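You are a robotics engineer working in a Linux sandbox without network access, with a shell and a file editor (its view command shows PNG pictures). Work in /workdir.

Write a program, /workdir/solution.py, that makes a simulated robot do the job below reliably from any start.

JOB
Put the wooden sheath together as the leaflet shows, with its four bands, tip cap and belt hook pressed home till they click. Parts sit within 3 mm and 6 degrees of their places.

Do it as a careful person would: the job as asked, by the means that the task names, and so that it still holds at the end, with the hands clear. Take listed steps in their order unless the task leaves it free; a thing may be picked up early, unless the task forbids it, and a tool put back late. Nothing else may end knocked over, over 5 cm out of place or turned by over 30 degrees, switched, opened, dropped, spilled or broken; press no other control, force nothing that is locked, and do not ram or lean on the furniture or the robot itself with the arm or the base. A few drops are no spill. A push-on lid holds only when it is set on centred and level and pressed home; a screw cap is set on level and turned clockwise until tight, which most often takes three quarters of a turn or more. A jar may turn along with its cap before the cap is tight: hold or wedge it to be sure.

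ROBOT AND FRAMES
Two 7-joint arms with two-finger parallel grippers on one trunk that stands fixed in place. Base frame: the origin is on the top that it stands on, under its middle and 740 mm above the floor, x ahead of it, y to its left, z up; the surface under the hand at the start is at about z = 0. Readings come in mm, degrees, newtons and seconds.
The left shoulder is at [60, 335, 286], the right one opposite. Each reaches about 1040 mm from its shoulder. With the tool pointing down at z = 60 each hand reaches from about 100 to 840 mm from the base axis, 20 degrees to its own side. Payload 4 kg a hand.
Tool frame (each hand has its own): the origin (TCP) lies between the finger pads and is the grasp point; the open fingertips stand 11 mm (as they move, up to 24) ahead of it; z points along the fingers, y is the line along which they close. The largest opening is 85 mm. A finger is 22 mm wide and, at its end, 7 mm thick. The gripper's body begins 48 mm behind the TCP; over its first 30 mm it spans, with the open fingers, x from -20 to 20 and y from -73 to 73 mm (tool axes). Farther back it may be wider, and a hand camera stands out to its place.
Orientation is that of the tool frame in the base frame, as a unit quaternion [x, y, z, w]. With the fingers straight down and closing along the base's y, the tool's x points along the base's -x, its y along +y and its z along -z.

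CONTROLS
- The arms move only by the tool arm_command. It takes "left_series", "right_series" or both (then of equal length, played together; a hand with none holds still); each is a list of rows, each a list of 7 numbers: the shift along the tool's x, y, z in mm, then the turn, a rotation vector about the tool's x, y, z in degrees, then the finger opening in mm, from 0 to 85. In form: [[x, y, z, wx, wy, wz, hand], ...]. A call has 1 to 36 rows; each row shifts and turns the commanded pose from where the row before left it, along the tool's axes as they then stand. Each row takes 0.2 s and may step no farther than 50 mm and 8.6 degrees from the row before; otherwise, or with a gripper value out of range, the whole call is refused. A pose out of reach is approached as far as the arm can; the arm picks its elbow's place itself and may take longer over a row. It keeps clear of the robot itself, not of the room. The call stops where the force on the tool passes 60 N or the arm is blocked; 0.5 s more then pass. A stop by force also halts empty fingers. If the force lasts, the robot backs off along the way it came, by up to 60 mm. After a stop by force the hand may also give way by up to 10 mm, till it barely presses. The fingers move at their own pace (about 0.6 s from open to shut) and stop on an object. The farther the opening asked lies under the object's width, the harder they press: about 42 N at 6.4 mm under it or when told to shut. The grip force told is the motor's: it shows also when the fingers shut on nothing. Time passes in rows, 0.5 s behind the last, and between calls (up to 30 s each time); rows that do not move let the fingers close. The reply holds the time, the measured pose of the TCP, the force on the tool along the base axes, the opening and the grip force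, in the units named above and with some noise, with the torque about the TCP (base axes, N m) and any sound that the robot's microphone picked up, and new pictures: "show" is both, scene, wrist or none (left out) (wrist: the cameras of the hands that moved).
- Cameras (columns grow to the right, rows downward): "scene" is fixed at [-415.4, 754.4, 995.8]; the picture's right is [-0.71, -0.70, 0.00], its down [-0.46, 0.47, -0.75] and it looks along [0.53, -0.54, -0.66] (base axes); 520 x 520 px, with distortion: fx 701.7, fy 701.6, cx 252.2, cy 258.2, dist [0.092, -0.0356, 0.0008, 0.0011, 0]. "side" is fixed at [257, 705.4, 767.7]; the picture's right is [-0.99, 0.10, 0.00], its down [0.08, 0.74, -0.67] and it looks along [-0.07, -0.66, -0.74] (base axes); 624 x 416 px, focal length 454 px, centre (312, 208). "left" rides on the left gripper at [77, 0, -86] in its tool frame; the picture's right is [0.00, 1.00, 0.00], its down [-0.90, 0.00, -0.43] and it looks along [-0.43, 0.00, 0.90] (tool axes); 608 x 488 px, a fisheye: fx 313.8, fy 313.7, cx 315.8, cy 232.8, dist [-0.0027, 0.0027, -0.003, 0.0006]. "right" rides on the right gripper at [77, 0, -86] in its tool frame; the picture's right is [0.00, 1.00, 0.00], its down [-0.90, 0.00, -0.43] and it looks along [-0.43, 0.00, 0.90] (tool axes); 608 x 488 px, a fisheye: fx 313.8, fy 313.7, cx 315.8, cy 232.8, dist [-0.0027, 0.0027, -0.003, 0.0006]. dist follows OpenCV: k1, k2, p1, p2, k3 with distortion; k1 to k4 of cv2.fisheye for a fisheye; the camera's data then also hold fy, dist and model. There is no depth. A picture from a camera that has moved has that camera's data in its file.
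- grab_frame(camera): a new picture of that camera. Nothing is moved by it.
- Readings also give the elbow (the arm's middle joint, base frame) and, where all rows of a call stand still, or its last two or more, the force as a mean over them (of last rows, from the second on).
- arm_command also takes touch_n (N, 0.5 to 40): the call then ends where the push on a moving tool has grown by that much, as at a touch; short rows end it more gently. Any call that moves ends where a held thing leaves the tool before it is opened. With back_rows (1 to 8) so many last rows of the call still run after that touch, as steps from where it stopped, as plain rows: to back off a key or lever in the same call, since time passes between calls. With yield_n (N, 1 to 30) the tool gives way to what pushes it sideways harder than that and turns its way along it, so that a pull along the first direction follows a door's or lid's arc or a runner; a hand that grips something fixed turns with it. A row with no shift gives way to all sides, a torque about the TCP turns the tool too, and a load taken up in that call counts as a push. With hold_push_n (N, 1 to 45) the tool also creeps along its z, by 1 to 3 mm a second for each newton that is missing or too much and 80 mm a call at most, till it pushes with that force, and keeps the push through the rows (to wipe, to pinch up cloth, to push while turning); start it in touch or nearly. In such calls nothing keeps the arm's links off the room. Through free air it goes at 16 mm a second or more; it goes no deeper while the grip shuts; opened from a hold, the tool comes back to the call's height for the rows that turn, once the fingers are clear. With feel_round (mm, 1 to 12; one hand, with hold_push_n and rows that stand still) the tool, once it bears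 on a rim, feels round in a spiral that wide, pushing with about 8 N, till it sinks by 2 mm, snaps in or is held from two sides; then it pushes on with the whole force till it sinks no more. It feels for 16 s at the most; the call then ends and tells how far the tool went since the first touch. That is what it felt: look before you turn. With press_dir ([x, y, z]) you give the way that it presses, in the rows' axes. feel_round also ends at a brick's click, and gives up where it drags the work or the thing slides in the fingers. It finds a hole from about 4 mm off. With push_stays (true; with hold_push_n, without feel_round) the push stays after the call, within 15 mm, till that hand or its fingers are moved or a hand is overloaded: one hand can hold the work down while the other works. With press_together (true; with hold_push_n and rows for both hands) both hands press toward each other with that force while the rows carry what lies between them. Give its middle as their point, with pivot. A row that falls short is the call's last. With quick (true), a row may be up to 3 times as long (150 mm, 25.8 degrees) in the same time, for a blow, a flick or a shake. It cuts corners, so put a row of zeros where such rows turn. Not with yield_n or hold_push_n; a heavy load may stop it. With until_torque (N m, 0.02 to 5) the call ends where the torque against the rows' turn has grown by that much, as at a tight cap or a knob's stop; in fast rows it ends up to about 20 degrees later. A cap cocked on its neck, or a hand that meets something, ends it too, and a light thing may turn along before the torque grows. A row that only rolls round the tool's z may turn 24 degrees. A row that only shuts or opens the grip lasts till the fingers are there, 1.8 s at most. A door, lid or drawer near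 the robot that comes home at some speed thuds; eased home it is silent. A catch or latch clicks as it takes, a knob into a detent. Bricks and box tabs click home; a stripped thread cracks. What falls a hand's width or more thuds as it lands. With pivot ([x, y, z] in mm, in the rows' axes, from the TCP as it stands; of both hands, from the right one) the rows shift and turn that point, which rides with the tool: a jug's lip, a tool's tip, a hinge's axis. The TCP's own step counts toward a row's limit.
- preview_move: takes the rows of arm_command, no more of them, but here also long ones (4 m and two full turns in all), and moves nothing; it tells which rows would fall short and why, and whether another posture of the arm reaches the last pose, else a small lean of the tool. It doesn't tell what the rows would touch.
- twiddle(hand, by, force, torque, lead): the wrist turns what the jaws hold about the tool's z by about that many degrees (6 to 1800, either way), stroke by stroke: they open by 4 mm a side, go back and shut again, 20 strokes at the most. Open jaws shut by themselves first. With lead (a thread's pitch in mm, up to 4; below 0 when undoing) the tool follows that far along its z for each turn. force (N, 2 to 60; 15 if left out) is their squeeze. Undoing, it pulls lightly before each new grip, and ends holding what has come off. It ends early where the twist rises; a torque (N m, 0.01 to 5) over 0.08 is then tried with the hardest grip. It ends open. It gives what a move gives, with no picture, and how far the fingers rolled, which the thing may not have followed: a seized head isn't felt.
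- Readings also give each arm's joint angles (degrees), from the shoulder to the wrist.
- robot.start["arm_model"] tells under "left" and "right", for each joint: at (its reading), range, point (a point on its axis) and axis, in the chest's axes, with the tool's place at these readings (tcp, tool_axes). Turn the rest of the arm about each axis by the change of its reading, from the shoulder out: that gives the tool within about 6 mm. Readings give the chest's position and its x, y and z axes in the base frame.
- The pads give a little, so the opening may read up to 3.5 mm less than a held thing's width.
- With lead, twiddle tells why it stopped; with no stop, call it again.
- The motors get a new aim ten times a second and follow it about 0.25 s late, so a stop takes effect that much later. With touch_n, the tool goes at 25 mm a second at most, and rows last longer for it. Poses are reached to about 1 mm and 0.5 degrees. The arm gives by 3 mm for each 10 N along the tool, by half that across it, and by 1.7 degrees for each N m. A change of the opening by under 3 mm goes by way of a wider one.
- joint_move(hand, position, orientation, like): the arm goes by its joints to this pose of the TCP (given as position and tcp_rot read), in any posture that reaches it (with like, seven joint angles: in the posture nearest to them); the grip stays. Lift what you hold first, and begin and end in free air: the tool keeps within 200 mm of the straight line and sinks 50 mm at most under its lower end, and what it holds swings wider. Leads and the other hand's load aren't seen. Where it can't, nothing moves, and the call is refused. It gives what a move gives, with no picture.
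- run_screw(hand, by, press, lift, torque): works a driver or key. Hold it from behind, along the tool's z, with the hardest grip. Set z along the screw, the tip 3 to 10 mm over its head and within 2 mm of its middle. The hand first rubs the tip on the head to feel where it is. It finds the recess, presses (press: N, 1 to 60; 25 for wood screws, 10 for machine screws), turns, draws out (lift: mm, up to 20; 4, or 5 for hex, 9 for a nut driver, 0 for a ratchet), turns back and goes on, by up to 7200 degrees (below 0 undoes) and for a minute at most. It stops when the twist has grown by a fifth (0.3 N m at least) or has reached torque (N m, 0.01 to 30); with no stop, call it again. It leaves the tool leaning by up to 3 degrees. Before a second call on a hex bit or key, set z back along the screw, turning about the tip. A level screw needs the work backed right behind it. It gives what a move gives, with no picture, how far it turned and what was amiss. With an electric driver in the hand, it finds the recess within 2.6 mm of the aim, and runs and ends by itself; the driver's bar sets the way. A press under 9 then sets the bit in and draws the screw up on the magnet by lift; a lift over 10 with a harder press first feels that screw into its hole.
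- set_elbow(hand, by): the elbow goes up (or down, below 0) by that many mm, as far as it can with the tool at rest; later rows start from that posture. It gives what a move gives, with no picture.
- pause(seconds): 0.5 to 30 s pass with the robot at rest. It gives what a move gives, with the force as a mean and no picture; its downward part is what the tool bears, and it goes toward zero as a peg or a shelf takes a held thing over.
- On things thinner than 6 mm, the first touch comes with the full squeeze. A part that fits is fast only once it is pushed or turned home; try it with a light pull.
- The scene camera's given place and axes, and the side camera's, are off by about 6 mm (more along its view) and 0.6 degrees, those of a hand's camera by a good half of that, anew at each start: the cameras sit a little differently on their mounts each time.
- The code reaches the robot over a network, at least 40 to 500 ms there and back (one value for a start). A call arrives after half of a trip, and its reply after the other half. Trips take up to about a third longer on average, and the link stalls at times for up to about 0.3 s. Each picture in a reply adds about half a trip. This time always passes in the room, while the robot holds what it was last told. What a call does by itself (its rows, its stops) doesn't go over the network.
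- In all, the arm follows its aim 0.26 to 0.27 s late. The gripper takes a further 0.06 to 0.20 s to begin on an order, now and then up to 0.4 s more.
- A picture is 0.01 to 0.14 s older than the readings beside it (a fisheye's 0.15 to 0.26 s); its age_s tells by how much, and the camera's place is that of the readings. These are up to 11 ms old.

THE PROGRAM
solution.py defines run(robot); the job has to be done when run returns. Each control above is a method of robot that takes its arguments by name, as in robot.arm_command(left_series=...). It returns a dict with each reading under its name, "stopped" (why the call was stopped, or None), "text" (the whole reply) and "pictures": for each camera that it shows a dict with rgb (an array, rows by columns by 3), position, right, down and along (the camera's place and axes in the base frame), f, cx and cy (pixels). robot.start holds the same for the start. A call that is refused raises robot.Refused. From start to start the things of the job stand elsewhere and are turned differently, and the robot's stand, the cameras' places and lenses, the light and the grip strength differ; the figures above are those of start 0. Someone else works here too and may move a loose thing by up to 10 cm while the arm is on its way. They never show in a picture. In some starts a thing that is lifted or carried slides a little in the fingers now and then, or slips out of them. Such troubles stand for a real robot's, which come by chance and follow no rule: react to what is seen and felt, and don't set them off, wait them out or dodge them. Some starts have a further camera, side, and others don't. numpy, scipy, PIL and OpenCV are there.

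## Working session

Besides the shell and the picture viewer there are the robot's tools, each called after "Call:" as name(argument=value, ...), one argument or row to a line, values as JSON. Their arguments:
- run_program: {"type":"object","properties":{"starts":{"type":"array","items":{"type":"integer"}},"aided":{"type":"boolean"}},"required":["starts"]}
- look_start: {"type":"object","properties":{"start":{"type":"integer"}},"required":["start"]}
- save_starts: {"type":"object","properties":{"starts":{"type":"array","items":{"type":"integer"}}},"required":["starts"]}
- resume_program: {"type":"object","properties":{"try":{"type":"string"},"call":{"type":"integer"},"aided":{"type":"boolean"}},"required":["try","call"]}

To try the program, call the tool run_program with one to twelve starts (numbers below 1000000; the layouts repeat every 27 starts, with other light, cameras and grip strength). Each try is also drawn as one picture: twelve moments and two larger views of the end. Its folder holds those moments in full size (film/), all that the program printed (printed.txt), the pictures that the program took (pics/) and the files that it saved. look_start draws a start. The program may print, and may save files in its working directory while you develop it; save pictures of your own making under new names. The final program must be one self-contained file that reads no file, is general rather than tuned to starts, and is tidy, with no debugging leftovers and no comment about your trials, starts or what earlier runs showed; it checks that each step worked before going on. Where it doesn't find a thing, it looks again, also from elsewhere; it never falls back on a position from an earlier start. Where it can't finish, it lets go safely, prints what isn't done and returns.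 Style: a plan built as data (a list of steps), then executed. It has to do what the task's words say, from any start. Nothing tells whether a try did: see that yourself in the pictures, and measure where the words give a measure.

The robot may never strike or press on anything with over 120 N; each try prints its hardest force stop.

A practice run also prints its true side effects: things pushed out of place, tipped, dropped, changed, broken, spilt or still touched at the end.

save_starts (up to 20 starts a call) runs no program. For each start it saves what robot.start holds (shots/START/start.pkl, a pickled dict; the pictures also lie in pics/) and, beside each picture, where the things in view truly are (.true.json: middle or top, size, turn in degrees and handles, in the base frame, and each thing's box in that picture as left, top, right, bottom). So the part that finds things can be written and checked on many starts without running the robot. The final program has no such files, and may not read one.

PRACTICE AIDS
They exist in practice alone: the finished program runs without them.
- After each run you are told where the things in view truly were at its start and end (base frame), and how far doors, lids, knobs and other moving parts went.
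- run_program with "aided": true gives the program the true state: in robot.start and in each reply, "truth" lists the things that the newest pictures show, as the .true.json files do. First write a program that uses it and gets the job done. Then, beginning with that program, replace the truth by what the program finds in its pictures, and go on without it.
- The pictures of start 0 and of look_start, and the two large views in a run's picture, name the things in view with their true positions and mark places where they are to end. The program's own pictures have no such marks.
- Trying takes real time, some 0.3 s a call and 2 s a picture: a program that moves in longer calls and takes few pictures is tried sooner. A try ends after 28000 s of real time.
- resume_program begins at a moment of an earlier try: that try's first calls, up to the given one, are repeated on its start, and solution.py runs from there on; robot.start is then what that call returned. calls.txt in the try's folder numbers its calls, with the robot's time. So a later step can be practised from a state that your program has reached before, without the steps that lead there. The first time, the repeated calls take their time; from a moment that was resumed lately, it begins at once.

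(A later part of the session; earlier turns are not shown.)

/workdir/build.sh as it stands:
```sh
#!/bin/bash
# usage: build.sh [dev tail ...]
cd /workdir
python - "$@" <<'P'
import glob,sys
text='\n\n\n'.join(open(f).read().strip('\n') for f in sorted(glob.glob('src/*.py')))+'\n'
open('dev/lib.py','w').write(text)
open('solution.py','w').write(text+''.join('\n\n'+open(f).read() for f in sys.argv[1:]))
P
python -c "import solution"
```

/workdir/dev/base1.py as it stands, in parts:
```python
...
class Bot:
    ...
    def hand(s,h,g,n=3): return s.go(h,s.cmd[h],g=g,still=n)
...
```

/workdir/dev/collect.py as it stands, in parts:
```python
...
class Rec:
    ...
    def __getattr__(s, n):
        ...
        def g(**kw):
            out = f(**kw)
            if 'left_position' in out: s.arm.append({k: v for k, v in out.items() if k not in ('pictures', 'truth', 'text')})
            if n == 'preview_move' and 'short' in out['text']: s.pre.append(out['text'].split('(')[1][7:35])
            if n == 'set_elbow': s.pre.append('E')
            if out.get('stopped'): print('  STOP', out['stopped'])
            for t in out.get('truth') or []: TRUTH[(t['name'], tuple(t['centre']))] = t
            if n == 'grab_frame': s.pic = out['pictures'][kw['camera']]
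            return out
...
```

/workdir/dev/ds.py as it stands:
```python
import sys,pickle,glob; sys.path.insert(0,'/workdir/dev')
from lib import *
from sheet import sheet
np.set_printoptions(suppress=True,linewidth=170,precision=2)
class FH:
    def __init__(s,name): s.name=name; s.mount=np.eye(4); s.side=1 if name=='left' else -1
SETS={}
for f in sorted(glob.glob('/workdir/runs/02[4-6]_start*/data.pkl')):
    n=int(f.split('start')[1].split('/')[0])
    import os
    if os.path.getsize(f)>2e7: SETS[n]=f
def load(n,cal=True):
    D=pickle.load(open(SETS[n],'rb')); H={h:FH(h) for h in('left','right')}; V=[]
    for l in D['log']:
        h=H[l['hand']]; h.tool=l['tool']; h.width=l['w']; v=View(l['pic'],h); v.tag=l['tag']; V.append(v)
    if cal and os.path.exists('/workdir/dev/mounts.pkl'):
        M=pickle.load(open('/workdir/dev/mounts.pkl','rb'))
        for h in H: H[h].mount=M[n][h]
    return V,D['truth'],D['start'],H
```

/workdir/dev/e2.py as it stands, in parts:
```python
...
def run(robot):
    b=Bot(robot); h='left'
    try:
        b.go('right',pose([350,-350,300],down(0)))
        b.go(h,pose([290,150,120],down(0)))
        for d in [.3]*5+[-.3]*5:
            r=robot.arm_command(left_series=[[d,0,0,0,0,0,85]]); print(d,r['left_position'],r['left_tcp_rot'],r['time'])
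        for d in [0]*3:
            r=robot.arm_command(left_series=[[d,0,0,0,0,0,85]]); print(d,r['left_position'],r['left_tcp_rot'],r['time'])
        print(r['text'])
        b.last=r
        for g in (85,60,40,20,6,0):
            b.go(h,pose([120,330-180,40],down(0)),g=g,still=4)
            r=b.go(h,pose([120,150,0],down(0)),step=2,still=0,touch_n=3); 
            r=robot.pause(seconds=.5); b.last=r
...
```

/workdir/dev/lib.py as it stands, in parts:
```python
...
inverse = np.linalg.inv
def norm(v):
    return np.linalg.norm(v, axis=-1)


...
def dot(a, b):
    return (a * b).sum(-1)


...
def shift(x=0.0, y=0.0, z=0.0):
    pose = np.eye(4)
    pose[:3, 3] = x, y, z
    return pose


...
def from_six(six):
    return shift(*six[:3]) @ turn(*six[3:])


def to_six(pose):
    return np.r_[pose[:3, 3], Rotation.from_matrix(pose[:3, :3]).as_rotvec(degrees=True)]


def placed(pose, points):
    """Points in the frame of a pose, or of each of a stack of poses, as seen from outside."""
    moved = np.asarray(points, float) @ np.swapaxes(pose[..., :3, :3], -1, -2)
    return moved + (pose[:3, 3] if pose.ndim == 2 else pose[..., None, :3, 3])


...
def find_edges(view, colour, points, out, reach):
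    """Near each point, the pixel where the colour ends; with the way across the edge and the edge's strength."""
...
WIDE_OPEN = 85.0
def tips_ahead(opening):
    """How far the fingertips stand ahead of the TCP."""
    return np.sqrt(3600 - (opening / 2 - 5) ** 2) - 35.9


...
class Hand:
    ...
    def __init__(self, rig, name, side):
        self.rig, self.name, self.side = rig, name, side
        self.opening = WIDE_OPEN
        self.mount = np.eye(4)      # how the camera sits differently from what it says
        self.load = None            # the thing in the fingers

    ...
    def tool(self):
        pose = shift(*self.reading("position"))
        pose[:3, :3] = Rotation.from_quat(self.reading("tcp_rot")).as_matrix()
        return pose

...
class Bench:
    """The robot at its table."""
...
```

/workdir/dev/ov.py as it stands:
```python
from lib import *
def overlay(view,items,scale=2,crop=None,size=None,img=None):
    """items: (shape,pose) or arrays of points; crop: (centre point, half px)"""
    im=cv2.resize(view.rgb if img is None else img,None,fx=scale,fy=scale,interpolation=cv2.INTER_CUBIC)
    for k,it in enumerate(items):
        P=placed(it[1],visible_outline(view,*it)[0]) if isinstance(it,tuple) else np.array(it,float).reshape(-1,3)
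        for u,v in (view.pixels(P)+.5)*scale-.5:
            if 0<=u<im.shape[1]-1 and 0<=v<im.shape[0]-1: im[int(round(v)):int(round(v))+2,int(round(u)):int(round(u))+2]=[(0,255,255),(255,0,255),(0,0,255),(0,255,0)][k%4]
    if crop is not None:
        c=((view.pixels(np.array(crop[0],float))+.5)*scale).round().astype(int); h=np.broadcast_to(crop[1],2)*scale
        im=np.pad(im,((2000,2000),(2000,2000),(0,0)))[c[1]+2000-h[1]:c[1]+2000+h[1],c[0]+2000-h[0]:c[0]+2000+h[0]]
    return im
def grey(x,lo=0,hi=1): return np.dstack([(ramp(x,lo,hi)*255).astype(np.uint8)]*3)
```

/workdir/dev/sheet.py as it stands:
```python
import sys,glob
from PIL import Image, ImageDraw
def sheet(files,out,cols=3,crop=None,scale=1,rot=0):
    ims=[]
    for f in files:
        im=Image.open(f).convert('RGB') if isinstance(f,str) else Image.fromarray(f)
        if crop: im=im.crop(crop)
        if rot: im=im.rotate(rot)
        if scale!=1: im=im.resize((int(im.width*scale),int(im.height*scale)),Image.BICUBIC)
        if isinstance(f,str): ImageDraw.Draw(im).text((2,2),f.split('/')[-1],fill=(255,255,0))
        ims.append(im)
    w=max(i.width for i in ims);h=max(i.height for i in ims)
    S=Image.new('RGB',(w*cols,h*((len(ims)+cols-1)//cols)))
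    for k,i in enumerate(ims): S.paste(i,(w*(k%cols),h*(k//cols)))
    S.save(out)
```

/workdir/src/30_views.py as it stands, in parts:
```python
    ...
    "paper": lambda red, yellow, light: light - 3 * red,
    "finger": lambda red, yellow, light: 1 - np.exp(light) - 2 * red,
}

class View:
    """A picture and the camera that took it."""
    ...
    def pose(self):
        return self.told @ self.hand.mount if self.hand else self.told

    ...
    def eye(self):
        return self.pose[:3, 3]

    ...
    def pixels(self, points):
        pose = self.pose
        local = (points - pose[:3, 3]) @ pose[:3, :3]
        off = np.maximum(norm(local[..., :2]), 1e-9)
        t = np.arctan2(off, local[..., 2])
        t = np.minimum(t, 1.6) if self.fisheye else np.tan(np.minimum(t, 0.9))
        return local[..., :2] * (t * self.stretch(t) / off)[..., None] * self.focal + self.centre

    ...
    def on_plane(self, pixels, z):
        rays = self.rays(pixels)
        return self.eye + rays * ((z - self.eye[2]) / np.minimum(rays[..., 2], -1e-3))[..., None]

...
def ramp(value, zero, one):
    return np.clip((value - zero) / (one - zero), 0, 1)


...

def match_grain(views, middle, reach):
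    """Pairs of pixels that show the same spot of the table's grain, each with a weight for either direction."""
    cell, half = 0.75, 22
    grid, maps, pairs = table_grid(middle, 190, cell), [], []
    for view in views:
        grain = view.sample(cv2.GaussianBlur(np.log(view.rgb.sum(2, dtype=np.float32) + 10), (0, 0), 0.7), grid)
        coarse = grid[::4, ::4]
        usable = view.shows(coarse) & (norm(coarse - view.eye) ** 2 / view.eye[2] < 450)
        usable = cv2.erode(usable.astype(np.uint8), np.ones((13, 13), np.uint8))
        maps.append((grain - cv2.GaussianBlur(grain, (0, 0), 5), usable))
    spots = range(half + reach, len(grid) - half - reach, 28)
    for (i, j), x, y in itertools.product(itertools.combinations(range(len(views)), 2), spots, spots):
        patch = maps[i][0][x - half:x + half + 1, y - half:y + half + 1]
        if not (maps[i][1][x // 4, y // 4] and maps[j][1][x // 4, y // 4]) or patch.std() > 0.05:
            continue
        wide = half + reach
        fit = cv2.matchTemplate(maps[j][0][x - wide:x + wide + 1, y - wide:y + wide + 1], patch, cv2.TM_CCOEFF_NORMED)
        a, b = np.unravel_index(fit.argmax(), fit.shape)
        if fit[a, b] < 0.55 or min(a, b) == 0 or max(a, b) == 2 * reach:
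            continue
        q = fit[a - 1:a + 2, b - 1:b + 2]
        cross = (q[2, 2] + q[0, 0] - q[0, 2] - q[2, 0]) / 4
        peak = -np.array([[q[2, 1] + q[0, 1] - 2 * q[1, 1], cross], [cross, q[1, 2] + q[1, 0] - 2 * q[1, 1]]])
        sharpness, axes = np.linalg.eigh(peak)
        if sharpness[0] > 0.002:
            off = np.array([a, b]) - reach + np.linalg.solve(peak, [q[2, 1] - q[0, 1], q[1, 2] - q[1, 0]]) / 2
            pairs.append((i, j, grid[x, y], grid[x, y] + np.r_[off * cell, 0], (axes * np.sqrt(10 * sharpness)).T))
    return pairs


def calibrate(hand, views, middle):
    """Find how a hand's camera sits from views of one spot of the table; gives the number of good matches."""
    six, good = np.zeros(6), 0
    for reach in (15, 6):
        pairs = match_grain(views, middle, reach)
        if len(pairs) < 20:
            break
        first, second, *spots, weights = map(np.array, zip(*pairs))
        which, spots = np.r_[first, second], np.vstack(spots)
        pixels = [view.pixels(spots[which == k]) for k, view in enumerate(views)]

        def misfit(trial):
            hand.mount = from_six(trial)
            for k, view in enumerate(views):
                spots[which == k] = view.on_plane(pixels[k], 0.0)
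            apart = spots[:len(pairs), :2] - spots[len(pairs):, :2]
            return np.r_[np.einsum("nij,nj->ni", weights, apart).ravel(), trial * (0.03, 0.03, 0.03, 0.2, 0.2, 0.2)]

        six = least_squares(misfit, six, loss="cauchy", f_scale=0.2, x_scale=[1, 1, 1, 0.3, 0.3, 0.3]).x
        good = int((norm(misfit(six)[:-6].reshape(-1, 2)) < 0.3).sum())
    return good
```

View /workdir/pics/a.png

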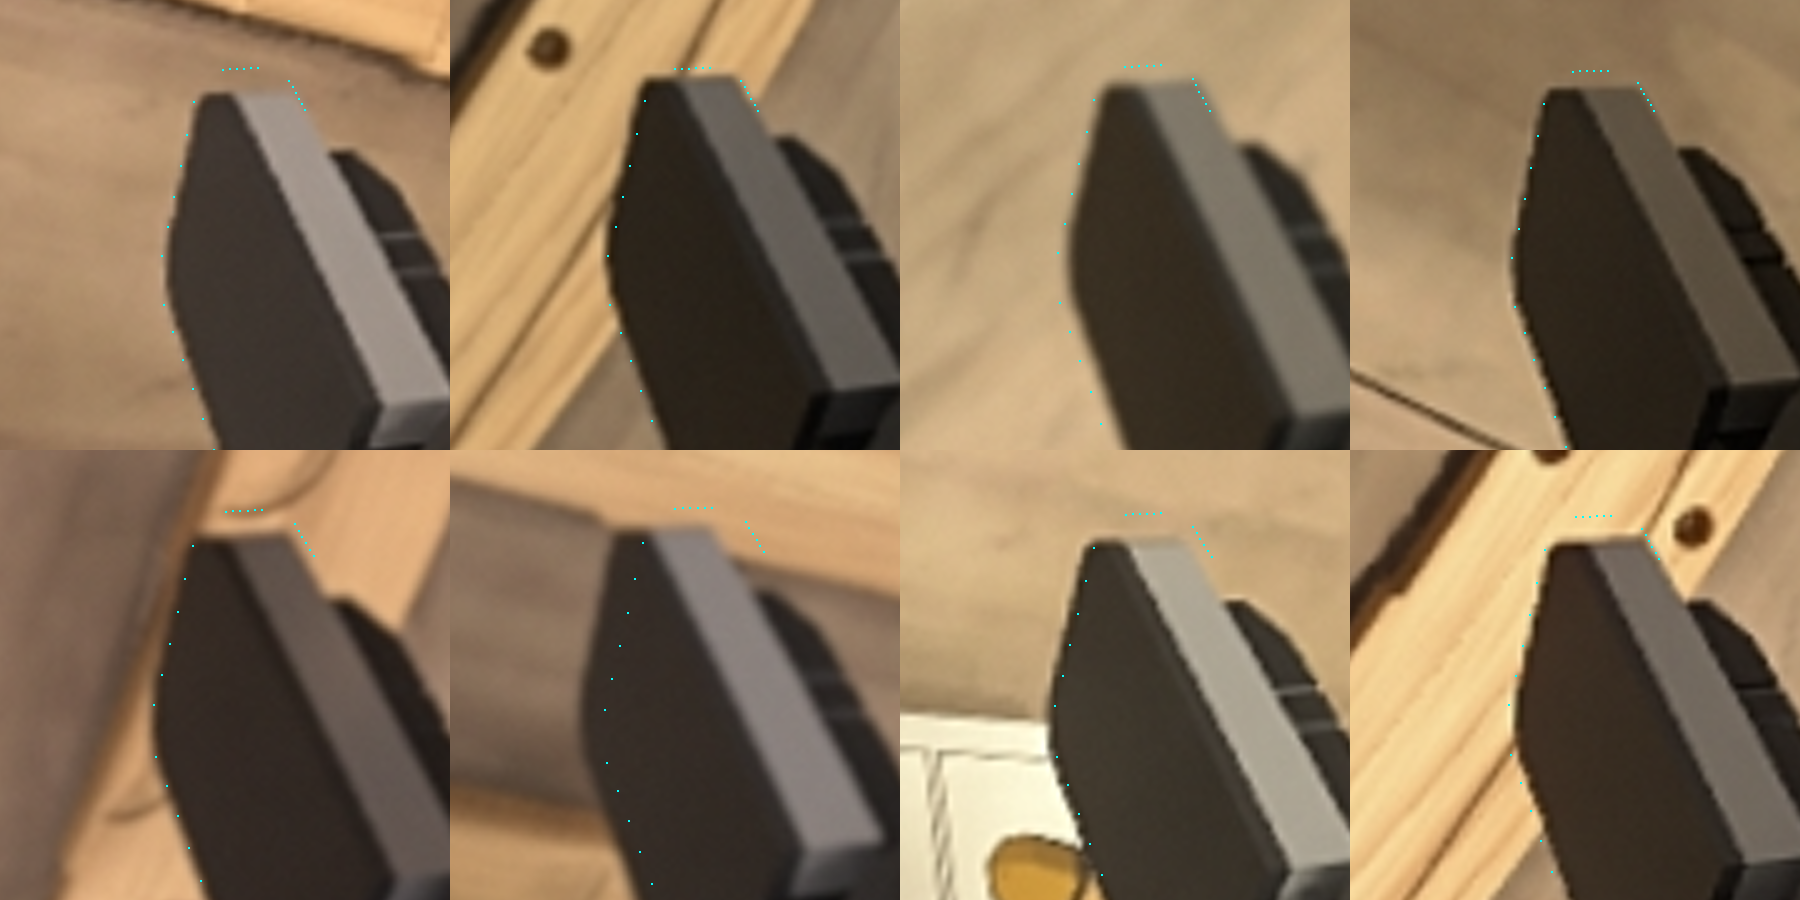

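```bash
cd /workdir && python - <<'P'
import sys; sys.path.insert(0,'dev')
from ds import *
np.set_printoptions(precision=3)
for n in (0,3):
    V,T,S,H=load(n)
    for h in H.values():
        X=np.array([to_six(inverse(v.tool)@v.told) for v in V if v.hand is h]); print(X.mean(0),X.std(0))
D=pickle.load(open(SETS[0],'rb')); p=D['log'][3]['pic']; print({k:v for k,v in p.items() if k!='rgb'}); print(D['log'][3]['tool'])
A=pickle.load(open(SETS[0].replace('data','arm'),'rb')); print(A[20]['left_position'],A[20]['left_tcp_rot'])
P
cat dev/ba1.py | head -30
```

```text
[ 76.835   0.279 -86.598 -19.968 -20.03   88.361] [0.535 0.579 0.158 0.081 0.099 0.046]
[ 76.907   0.344 -86.92  -20.022 -19.979  88.381] [0.623 0.396 0.313 0.068 0.07  0.053]
[ 76.971   0.105 -86.477 -20.    -19.994  88.476] [0.399 0.485 0.215 0.051 0.056 0.141]
[ 76.639   0.029 -86.974 -19.958 -19.997  88.457] [0.376 0.416 0.167 0.08  0.053 0.051]
{'position': array([377.2, 128.1, 380.3]), 'right': array([-0.866,  0.501, -0.007]), 'down': array([0.491, 0.851, 0.186]), 'along': array([ 0.099,  0.158, -0.983]), 'f': 313.8, 'cx': 315.8, 'cy': 232.8, 'fy': 313.7, 'dist': array([-0.003,  0.003, -0.003,  0.001]), 'model': 'fisheye', 'age_s': 0.195}
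[[ -0.486  -0.865  -0.123 404.5  ]
 [ -0.836   0.502  -0.224 172.3  ]
 [  0.255  -0.006  -0.967 277.1  ]
 [  0.      0.      0.      1.   ]]
[568.1, 399.6, 501.1] [0.907, 0.002, 0.422, 0.0]
import sys; sys.path.insert(0,'dev')
from cam0 import *
import itertools
L=pickle.load(open('runs/004_start0/log.pkl','rb'))
hand=sys.argv[1]
cams=[Cam(l['pic']) for l in L if l['hand']==hand]
# orthophotos on z=0, patch matching
def orth(c,off):
    c.set(off)
    gx,gy=np.meshgrid(np.arange(0,600,.75),np.arange(-550,550,.75),indexing='ij')
    P=np.stack([gx,gy,0*gx],-1); uv=c.proj(P).astype(np.float32)
    g=cv2.GaussianBlur(np.log(c.rgb.astype(np.float32).sum(2)+10),(0,0),.7)
    m=np.ones(g.shape,np.uint8); m[275:]=0; m[c.rgb.sum(2)<60]=0; m=cv2.erode(m,np.ones((9,9),np.uint8),borderValue=0,borderType=cv2.BORDER_CONSTANT)
    o=cv2.remap(g,uv[...,0],uv[...,1],cv2.INTER_CUBIC); mm=cv2.remap(m,uv[...,0],uv[...,1],cv2.INTER_NEAREST)
    d=np.linalg.norm(P-c.p,axis=-1); mm[d*d/c.p[2]>420]=0
    rgb=cv2.remap(c.rgb,uv[...,0],uv[...,1],cv2.INTER_LINEAR).astype(float)
    return o-cv2.GaussianBlur(o,(0,0),5),mm,P
off=np.zeros(6)
for it in range(2):
    O=[orth(c,off) for c in cams]; M=[]
    h=24; S=12 if it==0 else 5
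    for i,j in itertools.combinations(range(len(cams)),2):
        a,ma,P=O[i]; b,mb,_=O[j]; both=cv2.erode(ma&mb,np.ones((2*h+1,2*h+1),np.uint8))
        for x in range(h+S,a.shape[0]-h-S,32):
            for y in range(h+S,a.shape[1]-h-S,32):
                if not both[x,y]: continue
                t=a[x-h:x+h+1,y-h:y+h+1]
                if t.std()>0.045: continue
                r=cv2.matchTemplate(b[x-h-S:x+h+S+1,y-h-S:y+h+S+1],t,cv2.TM_CCOEFF_NORMED)
                k=np.unravel_index(r.argmax(),r.shape)
```

```bash
cd /workdir && python - <<'P'
import sys; sys.path.insert(0,'dev')
from ds import *
np.set_printoptions(precision=3)
A=pickle.load(open(SETS[0].replace('data','arm'),'rb'))
print(open(SETS[0].replace('data.pkl','calls.txt')).read()[1500:2700])
for a in A[8:34]: print(a['time'],a['left_position'],a['left_tcp_rot'],a['right_position'],a['right_tcp_rot'])
P
grep -n "grab_frame" -A3 dev/base1.py | head -20
```

```text
d
69 89.8 s grab_frame
70 90.0 s preview_move
71 92.3 s arm_command
72 92.4 s grab_frame
73 92.6 s preview_move
74 94.3 s arm_command
75 94.4 s grab_frame
76 94.6 s preview_move
77 96.4 s arm_command
78 96.5 s grab_frame
79 96.7 s preview_move
80 101.6 s arm_command
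81 101.7 s preview_move
82 110.5 s arm_command
83 110.6 s grab_frame
84 110.8 s preview_move
85 113.0 s arm_command
86 113.1 s grab_frame
87 113.4 s preview_move
88 119.0 s arm_command
89 119.2 s preview_move
90 126.0 s arm_command
91 126.1 s grab_frame
92 126.3 s preview_move
93 129.1 s arm_command
94 129.2 s grab_frame
95 129.5 s preview_move
96 133.1 s arm_command
97 133.2 s grab_frame
98 133.4 s preview_move
99 137.1 s arm_command
100 137.2 s grab_frame
101 137.4 s preview_move
102 141.1 s arm_command
103 141.2 s grab_frame
104 141.5 s preview_move
105 144.7 s arm_command
106 144.9 s grab_frame
107 145.1 s preview_move
108 151.5 s arm_command
109 151.7 s preview_move
110 158.1 s arm_command
111 158.2 s grab_frame
112 158.4 s preview_move
113 161.7 s arm_command
114 161.8 s grab_frame
115 162.0 s preview_move
116 165.6 s arm_command
117 165.8 s grab_frame
118 166.0 s preview_move
119 169.6 s arm_command
120 169.7 s g
38.8 [155.6, -86.4, 276.2] [-0.496, 0.858, -0.068, -0.11] [567.8, -399.8, 500.0] [0.907, -0.001, 0.422, -0.001]
41.4 [189.5, -297.5, 254.2] [-0.484, 0.837, -0.125, -0.225] [567.9, -399.9, 500.0] [0.907, -0.001, 0.422, -0.001]
43.9 [411.4, -285.4, 256.5] [-0.589, 0.765, -0.159, -0.208] [568.0, -399.8, 500.1] [0.907, -0.001, 0.422, -0.001]
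47.9 [275.6, 129.2, 140.8] [-0.001, 0.992, -0.001, -0.129] [567.9, -399.7, 500.1] [0.907, -0.001, 0.422, -0.001]
54.1 [303.3, 74.6, 146.1] [0.991, -0.002, 0.131, -0.001] [567.9, -399.8, 500.1] [0.907, -0.001, 0.422, -0.001]
58.1 [270.1, 420.3, 143.8] [0.787, -0.602, 0.103, 0.082] [567.9, -399.9, 500.1] [0.907, -0.001, 0.422, -0.001]
61.3 [281.1, 341.5, 74.6] [-0.378, 0.917, -0.051, -0.118] [567.8, -400.0, 500.0] [0.907, -0.001, 0.422, -0.001]
64.5 [422.2, 415.0, 86.6] [0.788, -0.602, 0.102, 0.079] [567.9, -399.9, 500.1] [0.907, -0.001, 0.422, -0.001]
69.8 [449.1, 374.2, 99.5] [0.933, 0.248, -0.25, 0.067] [567.9, -399.8, 500.1] [0.907, -0.001, 0.422, -0.001]
76.9 [568.2, 399.5, 501.3] [0.906, 0.003, 0.423, 0.0] [567.9, -399.8, 500.1] [0.907, -0.001, 0.422, -0.001]
85.0 [568.2, 399.3, 501.1] [0.907, 0.002, 0.422, 0.0] [164.4, 173.4, 88.7] [0.991, 0.0, 0.131, 0.001]
89.7 [568.3, 399.3, 501.1] [0.907, 0.002, 0.422, 0.0] [170.1, 34.8, 80.4] [0.495, 0.859, 0.065, -0.112]
92.3 [568.1, 399.6, 501.1] [0.907, 0.002, 0.422, 0.0] [253.6, -125.2, 86.8] [0.495, 0.859, 0.065, -0.113]
94.3 [568.1, 399.6, 501.1] [0.907, 0.002, 0.422, 0.0] [294.5, -169.0, 84.9] [0.495, 0.859, 0.065, -0.113]
96.4 [568.1, 399.6, 501.2] [0.907, 0.002, 0.422, 0.0] [392.5, -248.3, 88.4] [0.603, 0.786, 0.081, -0.104]
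101.6 [568.1, 399.5, 501.1] [0.907, 0.002, 0.422, 0.0] [567.9, -399.5, 500.1] [0.907, -0.001, 0.42, 0.0]
110.5 [199.0, -279.3, 83.4] [-0.603, 0.787, -0.078, -0.102] [567.8, -399.5, 500.1] [0.907, -0.001, 0.42, 0.0]
113.0 [135.9, -92.7, 85.6] [-0.38, 0.916, -0.051, -0.121] [567.9, -399.4, 500.2] [0.907, -0.001, 0.42, 0.0]
119.0 [568.6, 398.8, 500.0] [0.906, 0.0, 0.423, 0.003] [567.9, -399.4, 500.1] [0.907, -0.001, 0.42, 0.0]
126.0 [568.3, 398.8, 499.9] [0.906, 0.0, 0.423, 0.003] [-10.8, 202.2, 77.3] [0.991, 0.001, 0.132, 0.002]
129.1 [568.4, 398.8, 500.0] [0.906, 0.0, 0.423, 0.003] [305.4, 74.8, 127.1] [0.857, -0.498, 0.114, 0.066]
133.1 [568.4, 398.8, 500.0] [0.906, 0.0, 0.423, 0.003] [329.6, 29.4, 100.3] [0.991, 0.0, -0.131, -0.001]
137.1 [568.4, 398.7, 500.0] [0.906, 0.0, 0.423, 0.003] [304.7, -14.4, 67.3] [0.857, 0.498, 0.113, -0.065]
141.1 [568.4, 398.8, 500.0] [0.906, 0.0, 0.423, 0.003] [320.1, 47.1, 135.2] [0.497, 0.858, -0.067, 0.112]
144.7 [568.4, 398.8, 500.0] [0.906, 0.0, 0.423, 0.003] [378.0, 17.4, 87.3] [0.13, 0.983, 0.02, -0.129]
151.5 [568.4, 398.8, 500.0] [0.906, 0.0, 0.423, 0.003] [568.8, -399.0, 500.6] [0.906, 0.002, 0.424, 0.0]
55:        r=s.r.grab_frame(camera=h)
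56-        LOG.append(dict(tag=tag,hand=h,T=s.meas(h) if h in('left','right') else None,pic=r['pictures'][h],truth=r.get('truth'),w=s.last.get(h+'_gripper_width')))
57-        return r
58-    def tell(s,h,*names):
```

```bash
cd /workdir && python - <<'P'
import sys; sys.path.insert(0,'dev')
from ds import *
np.set_printoptions(precision=2)
for n in list(SETS)[:9]:
    V,T,S,H=load(n)
    for h in H.values():
        W=[v for v in V if v.hand is h]
        A=np.vstack([np.c_[v.tool[:3,:3],np.eye(3)] for v in W]); y=np.concatenate([v.told[:3,3]-v.tool[:3,3] for v in W])
        x=np.linalg.lstsq(A,y,rcond=None)[0]; r=(y-A@x).reshape(-1,3)
        M=np.array([(inverse(v.tool)@v.told) for v in W]); m=Rotation.from_matrix(M[:,:3,:3]).mean()
        d=np.array([(Rotation.from_matrix(v.told[:3,:3])*m.inv()*Rotation.from_matrix(v.tool[:3,:3]).inv()).as_rotvec(degrees=True) for v in W])
        print(n,h.name,len(W),x,r.std(0),'rot',d.mean(0),d.std(0))
P
```

```text
0 left 21 [ 76.82  -0.06 -86.13  -0.61   0.52   0.49] [0.19 0.21 0.14] rot [-0.03 -0.08  0.01] [0.05 0.06 0.05]
0 right 11 [ 76.78   0.01 -85.75   0.74  -0.28   1.19] [0.22 0.11 0.2 ] rot [ 0.01 -0.05  0.  ] [0.05 0.05 0.05]
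1 left 16 [ 76.9   -0.01 -86.13  -0.37   0.5    0.34] [0.15 0.19 0.16] rot [ 0.   -0.03  0.  ] [0.04 0.03 0.05]
1 right 16 [ 76.9   -0.01 -86.27   0.35  -0.4    0.46] [0.14 0.22 0.35] rot [ 0.   -0.04 -0.  ] [0.04 0.04 0.05]
8 left 27 [ 76.88   0.05 -86.28   0.04  -0.78   0.25] [0.21 0.22 0.15] rot [ 0.01 -0.03 -0.  ] [0.05 0.04 0.05]
8 right 5 [ 76.58  -0.05 -86.6    0.01   0.64   0.39] [0.24 0.35 0.13] rot [ 0.03 -0.08 -0.01] [0.03 0.03 0.05]
10 left 23 [ 76.8   -0.02 -85.93   0.42  -0.63   0.69] [0.17 0.16 0.16] rot [-0.03 -0.06  0.  ] [0.06 0.05 0.06]
10 right 9 [ 76.99   0.07 -86.52  -0.41   0.28   0.38] [0.22 0.21 0.13] rot [-0.02 -0.03  0.  ] [0.05 0.05 0.04]
11 left 10 [ 76.81  -0.02 -86.05  -0.57   0.09   0.5 ] [0.16 0.12 0.16] rot [ 0.03 -0.   -0.01] [0.04 0.03 0.04]
11 right 21 [ 76.79  -0.08 -86.17   0.54  -0.05   0.63] [0.15 0.2  0.17] rot [ 0. -0. -0.] [0.04 0.05 0.04]
12 left 23 [ 76.83   0.02 -85.98   0.81   0.12   0.69] [0.16 0.16 0.13] rot [-0.01 -0.01 -0.  ] [0.05 0.04 0.06]
12 right 9 [ 76.83   0.01 -85.79  -0.63  -0.13   1.4 ] [0.25 0.14 0.29] rot [-0.02  0.01 -0.  ] [0.04 0.06 0.03]
13 left 19 [ 75.96  -0.02 -84.07  -0.44   0.69   0.51] [0.19 0.21 0.25] rot [-0.02 -0.07  0.  ] [0.07 0.05 0.05]
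13 right 13 [ 76.83   0.11 -86.19   0.44  -0.38   0.71] [0.19 0.18 0.17] rot [-0.05 -0.06 -0.01] [0.04 0.06 0.05]
3 left 15 [ 76.79   0.1  -85.75  -0.03   0.56   0.76] [0.2  0.21 0.13] rot [ 0.02  0.03 -0.  ] [0.05 0.04 0.14]
3 right 17 [ 76.81   0.02 -85.96   0.22  -0.61   0.95] [0.23 0.14 0.13] rot [ 0.02  0.03 -0.01] [0.04 0.07 0.04]
4 left 17 [ 76.83  -0.03 -86.14   0.49   0.5    0.44] [0.18 0.12 0.21] rot [ 0.02  0.01 -0.01] [0.05 0.05 0.06]
4 right 15 [ 76.89  -0.02 -86.56  -0.38  -0.61   0.42] [0.17 0.19 0.21] rot [-0.   -0.03 -0.01] [0.03 0.04 0.06]
```

```bash
cd /workdir && cat > dev/p3.py <<'P'
from ds import *
def ba(h,W,mid):
    pairs=match_grain(W,mid,6); first,second,*spots,weights=map(np.array,zip(*pairs))
    which,spots=np.r_[first,second],np.vstack(spots); pixels=[v.pixels(spots[which==k]) for k,v in enumerate(W)]
    def run(freez):
        def mis(t):
            h.mount=from_six(t[:6])
            for k,v in enumerate(W): spots[which==k]=v.on_plane(pixels[k],t[6]*freez)
            return np.r_[np.einsum('nij,nj->ni',weights,spots[:len(pairs),:2]-spots[len(pairs):,:2]).ravel(),t*(.03,.03,.03,.2,.2,.2,.03)]
        r=least_squares(mis,np.r_[m0,0],loss='cauchy',f_scale=.2); return np.median(norm(r.fun[:-7].reshape(-1,2))),r.x[6]
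    m0=to_six(h.mount); out=[*run(0)[:1],*run(1)]
    A=np.vstack([np.c_[v.tool[:3,:3],np.eye(3)] for v in W]); 
    M=np.array([inverse(v.tool)@v.told for v in W]); N=shift(76.82,0,-86.1); N[:3,:3]=Rotation.from_matrix(M[:,:3,:3]).mean().as_matrix()
    bias=np.mean([v.told[:3,3]-(v.tool@N)[:3,3] for v in W],0)
    for v in W: v.told=v.tool@N
    return out+[*run(0)[:1],*run(1),bias[2]]
R=[]
for n in list(SETS):
    V,T,S,H=load(n)
    for h in H.values():
        W=[v for v in V if v.hand is h and v.tag=='cal']; mid=np.mean([v.on_plane(np.array([315.,170]),0) for v in W],0)
        R.append(ba(h,W,mid))
R=np.array(R); np.set_printoptions(precision=3); print(R[:8]); print(R.mean(0),R.std(0)); print(np.corrcoef(R[:,[2,5,6]].T))
P
python dev/p3.py
```

```text
[[ 0.356  0.268  0.669  0.344  0.286  0.369  0.551]
 [ 0.267  0.193  0.553  0.321  0.32  -0.426  0.715]
 [ 0.302  0.257  0.373  0.33   0.227 -0.658  0.408]
 [ 0.307  0.231  0.57   0.234  0.234 -0.199  0.637]
 [ 0.201  0.203  0.18   0.25   0.204 -0.452  0.444]
 [ 0.503  0.484  0.32   0.271  0.265 -0.179  0.867]
 [ 0.326  0.244  0.638  0.292  0.258  0.26   0.515]
 [ 0.32   0.223  0.729  0.271  0.208 -0.472  0.739]]
[0.334 0.239 0.67  0.279 0.251 0.001 0.597] [0.081 0.07  0.297 0.067 0.054 0.392 0.416]
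[[1.    0.273 0.306]
 [0.273 1.    0.214]
 [0.306 0.214 1.   ]]
```

```bash
cd /workdir && cat > dev/p4.py <<'P'
from ds import *
R=[]
for n in list(SETS)[:10]:
    V,T,S,H=load(n); out=[]
    W=[v for v in V if v.tag=='cal']; mid=np.mean([v.on_plane(np.array([315.,170]),0) for v in W],0)
    for mode in (0,1):
        for h in H.values():
            U=[v for v in W if v.hand is h]
            if mode:
                M=np.array([inverse(v.tool)@v.told for v in U]); N=shift(76.82,0,-86.1); N[:3,:3]=Rotation.from_matrix(M[:,:3,:3]).mean().as_matrix()
                h.bias=np.mean([v.told[:3,3]-(v.tool@N)[:3,3] for v in U],0)
                for v in U: v.told=v.tool@N
            calibrate(h,U,mid)
        P=[p for p in match_grain(W,mid,6) if W[p[0]].hand is not W[p[1]].hand]
        sg=np.array([W[p[0]].hand.side for p in P]); d=np.array([p[2]-p[3] for p in P])*sg[:,None]
        out+=list(np.median(d,0)[:2])
    print(n,np.array(out),(H['left'].bias-H['right'].bias)[:2]); R.append(out)
print(np.sqrt(np.mean(np.square(R),0)))
P
python dev/p4.py
```

```text
0 [-1.35  0.34 -0.13  0.05] [-1.38  0.74]
1 [-0.72  0.87  0.13  0.07] [-0.77  0.99]
8 [-0.09 -2.14 -0.11 -0.47] [ 0.21 -1.43]
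10 [ 0.35 -0.97  0.35 -0.34] [ 0.69 -1.  ]
11 [-0.86  0.41 -0.03 -0.25] [-1.15  0.15]
12 [ 1.44  0.2  -0.53 -0.18] [1.4  0.22]
13 [-1.64  1.5  -0.25 -0.71] [-1.02  1.29]
3 [-0.95  0.55  0.01 -0.09] [-0.25  1.28]
4 [ 1.09  1.01 -0.05 -0.16] [0.85 1.14]
5 [-1.3  -0.09 -0.15 -0.17] [-1.67 -0.37]
[1.08 1.01 0.23 0.32]
```

```bash
cd /workdir && python - <<'P'
s=open('/workdir/src/30_views.py').read()
s=s.replace("return self.told @ self.hand.mount if self.hand else self.told","return self.tool @ self.hand.mount if self.hand else self.told")
i=s.index('def match_grain'); rest=s[i:]; s=s[:i]
open('/workdir/src/30_views.py','w').write(s)
j=rest.index('def calibrate')
cal='''# ---------------------------------------------------------------- how the hands' cameras sit

'''+rest[:j]+'''def pad_edges(views):
    """Points on the edges of the open fingers' pads, and where in the picture those edges are."""
    tip, half = tips_ahead(WIDE_OPEN), WIDE_OPEN / 2
    lines = [((-8, half, tip), (6, half, tip), (0, -1, 1)), ((-11, half, tip - 3), (-11, half, tip - 20), (-1, -1, 0)),
             ((11, half + 1, tip - 1.6), (11, half + 4, tip - 1.6), (1, 0, 1))]
    points = np.vstack([np.linspace(a, b, 6) * (1, side, 1) for a, b, _ in lines for side in (1, -1)])
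    out = np.vstack([np.tile(way, (6, 1)) * (1, side, 1) for _, _, way in lines for side in (1, -1)])
    found = [find_edges(view, "finger", placed(view.tool, points), out @ view.tool[:3, :3].T, 6) for view in views]
    return points, np.median([entry[0] for entry in found], 0), found[0][1]


def calibrate(hand, views, middle):
    """Find how a hand's camera sits from views of one spot of the table; gives the number of good matches."""
    good = 0
    for reach, pad_weight in ((15, 0.0), (6, 0.05), (6, 0.3)):
        pairs = match_grain(views, middle, reach)
        if len(pairs) < 20:
            break
        first, second, *spots, weights = map(np.array, zip(*pairs))
        which, spots, mount = np.r_[first, second], np.vstack(spots), hand.mount
        pixels = [view.pixels(spots[which == k]) for k, view in enumerate(views)]
        pads, edges, across = pad_edges(views)

        def misfit(trial):
            hand.mount = mount @ from_six(trial)
            for k, view in enumerate(views):
                spots[which == k] = view.on_plane(pixels[k], 0.0)
            apart = np.einsum("nij,nj->ni", weights, spots[:len(pairs), :2] - spots[len(pairs):, :2])
            off_pads = dot(views[0].pixels(placed(views[0].tool, pads)) - edges, across)
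            return np.r_[apart.ravel(), pad_weight * off_pads, trial * (0.03, 0.03, 0.03, 0.2, 0.2, 0.2)]

        errors = misfit(least_squares(misfit, np.zeros(6), loss="cauchy", f_scale=0.2, x_scale=[1, 1, 1, 0.3, 0.3, 0.3]).x)
        good = int((norm(errors[:2 * len(pairs)].reshape(-1, 2)) < 0.3).sum())
    return good
'''
open('/workdir/src/45_mounts.py','w').write(cal)
s=open('/workdir/src/50_arms.py').read()
s=s.replace('''        self.mount = np.eye(4)      # how the camera sits differently from what it says
''','''        self.mount = inverse(self.tool) @ View(rig.reply["pictures"][name]).pose      # the camera in the tool's frame
''')
open('/workdir/src/50_arms.py','w').write(s)
s=open('/workdir/dev/ds.py').read()
s=s.replace("    if cal and","    for h in H: H[h].mount=Bench(type('R',(),dict(start=D['start']))).hands[h=='right'].mount\n    if cal and")
open('/workdir/dev/ds.py','w').write(s)
P
./build.sh; cat > dev/p5.py <<'P'
from ds import *
import lib
src=open('/workdir/dev/lib.py').read()
ns={}; exec(src.replace('(6, 0.05), (6, 0.3)','(6, 0.0)'),ns)
R=[];M={}
for n in SETS:
    V,T,S,H=load(n,False); M[n]={}
    for h in H.values():
        W=[v for v in V if v.hand is h and v.tag=='cal']; mid=np.mean([v.on_plane(np.array([315.,170]),0) for v in W],0); m0=h.mount
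        g0=ns['calibrate'](h,W,mid); p,e,a=pad_edges(W); r0=np.median(dot(e-W[0].pixels(placed(W[0].tool,p)),a).reshape(6,6),1); m1=h.mount
        h.mount=m0; g=calibrate(h,W,mid); p,e,a=pad_edges(W); r=np.median(dot(e-W[0].pixels(placed(W[0].tool,p)),a).reshape(6,6),1)
        R.append(np.r_[r0,r,g0,g,to_six(inverse(m1)@h.mount)]); M[n][h.name]=h.mount
R=np.array(R); print(R.mean(0)); print(R.std(0)); print(np.sort(R[:,13])[:8]); pickle.dump(M,open('dev/mounts.pkl','wb'))
P
time python dev/p5.py
```

```text
[ -0.24   0.46  -0.85   0.04  -2.34  -2.51   0.08   0.56  -0.63  -0.09  -2.22  -2.23 214.88 213.62  -0.01  -0.06   0.2   -0.01  -0.01   0.05]
[ 0.76  1.11  0.76  0.96  1.25  0.85  0.53  0.75  0.51  0.62  0.96  0.81 87.65 88.85  0.05  0.08  0.33  0.02  0.03  0.12]
[ 53.  77.  84. 111. 123. 130. 138. 142.]
real	3m32.648s
user	3m30.836s
sys	0m4.908s
```

```bash
cd /workdir && python - <<'P'
s=open('/workdir/src/45_mounts.py').read()
s=s[s.index('def match_grain'):s.index('def pad_edges')]+'''def calibrate(hand, views, middle):
    """Find how a hand's camera sits from views of one spot of the table; gives the number of good matches."""
    good = 0
    for reach in (15, 6):
        pairs = match_grain(views, middle, reach)
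        if len(pairs) < 20:
            break
        first, second, *spots, weights = map(np.array, zip(*pairs))
        which, spots, mount = np.r_[first, second], np.vstack(spots), hand.mount
        pixels = [view.pixels(spots[which == k]) for k, view in enumerate(views)]

        def misfit(trial):
            hand.mount = mount @ from_six(trial)
            for k, view in enumerate(views):
                spots[which == k] = view.on_plane(pixels[k], 0.0)
            apart = np.einsum("nij,nj->ni", weights, spots[:len(pairs), :2] - spots[len(pairs):, :2])
            return np.r_[apart.ravel(), trial * (0.03, 0.03, 0.03, 0.2, 0.2, 0.2)]

        errors = misfit(least_squares(misfit, np.zeros(6), loss="cauchy", f_scale=0.2, x_scale=[1, 1, 1, 0.3, 0.3, 0.3]).x)
        good = int((norm(errors[:-6].reshape(-1, 2)) < 0.3).sum())
    return good
'''
v=open('/workdir/src/30_views.py').read().replace('''    "finger": lambda red, yellow, light: 1 - np.exp(light) - 2 * red,\n''','')
open('/workdir/src/30_views.py','w').write(v.rstrip('\n')+'\n\n\n'+s)
P
rm src/45_mounts.py; ./build.sh; python - <<'P'
import sys; sys.path.insert(0,'/workdir/dev')
from ds import *
from ov import *
ims=[]
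for n in (0,3,8,10,13,15):
    V,T,S,H=load(n); t=[t for t in T if 'front' in t['name']][0]
    v=min([v for v in V if v.tag=='high'],key=lambda v:norm(v.on_plane(np.array([315.,150]),0)-t['centre'])); a,b,L=v.tones
    wood=ramp(b+.12*L,.06,.16)*ramp(b,.42,.3)*ramp(L,-.15,.1)
    brass=ramp(b,.3,.45); dark=ramp(a,.08,.2)*ramp(b,.3,.2)*ramp(L,.1,-.1)
    ims+=[v.rgb[:400],(np.dstack([dark,brass,wood])*255).astype(np.uint8)[:400]]
sheet(ims,'/workdir/pics/a.png',4,scale=.8)
P
```

```text
(no output)
```

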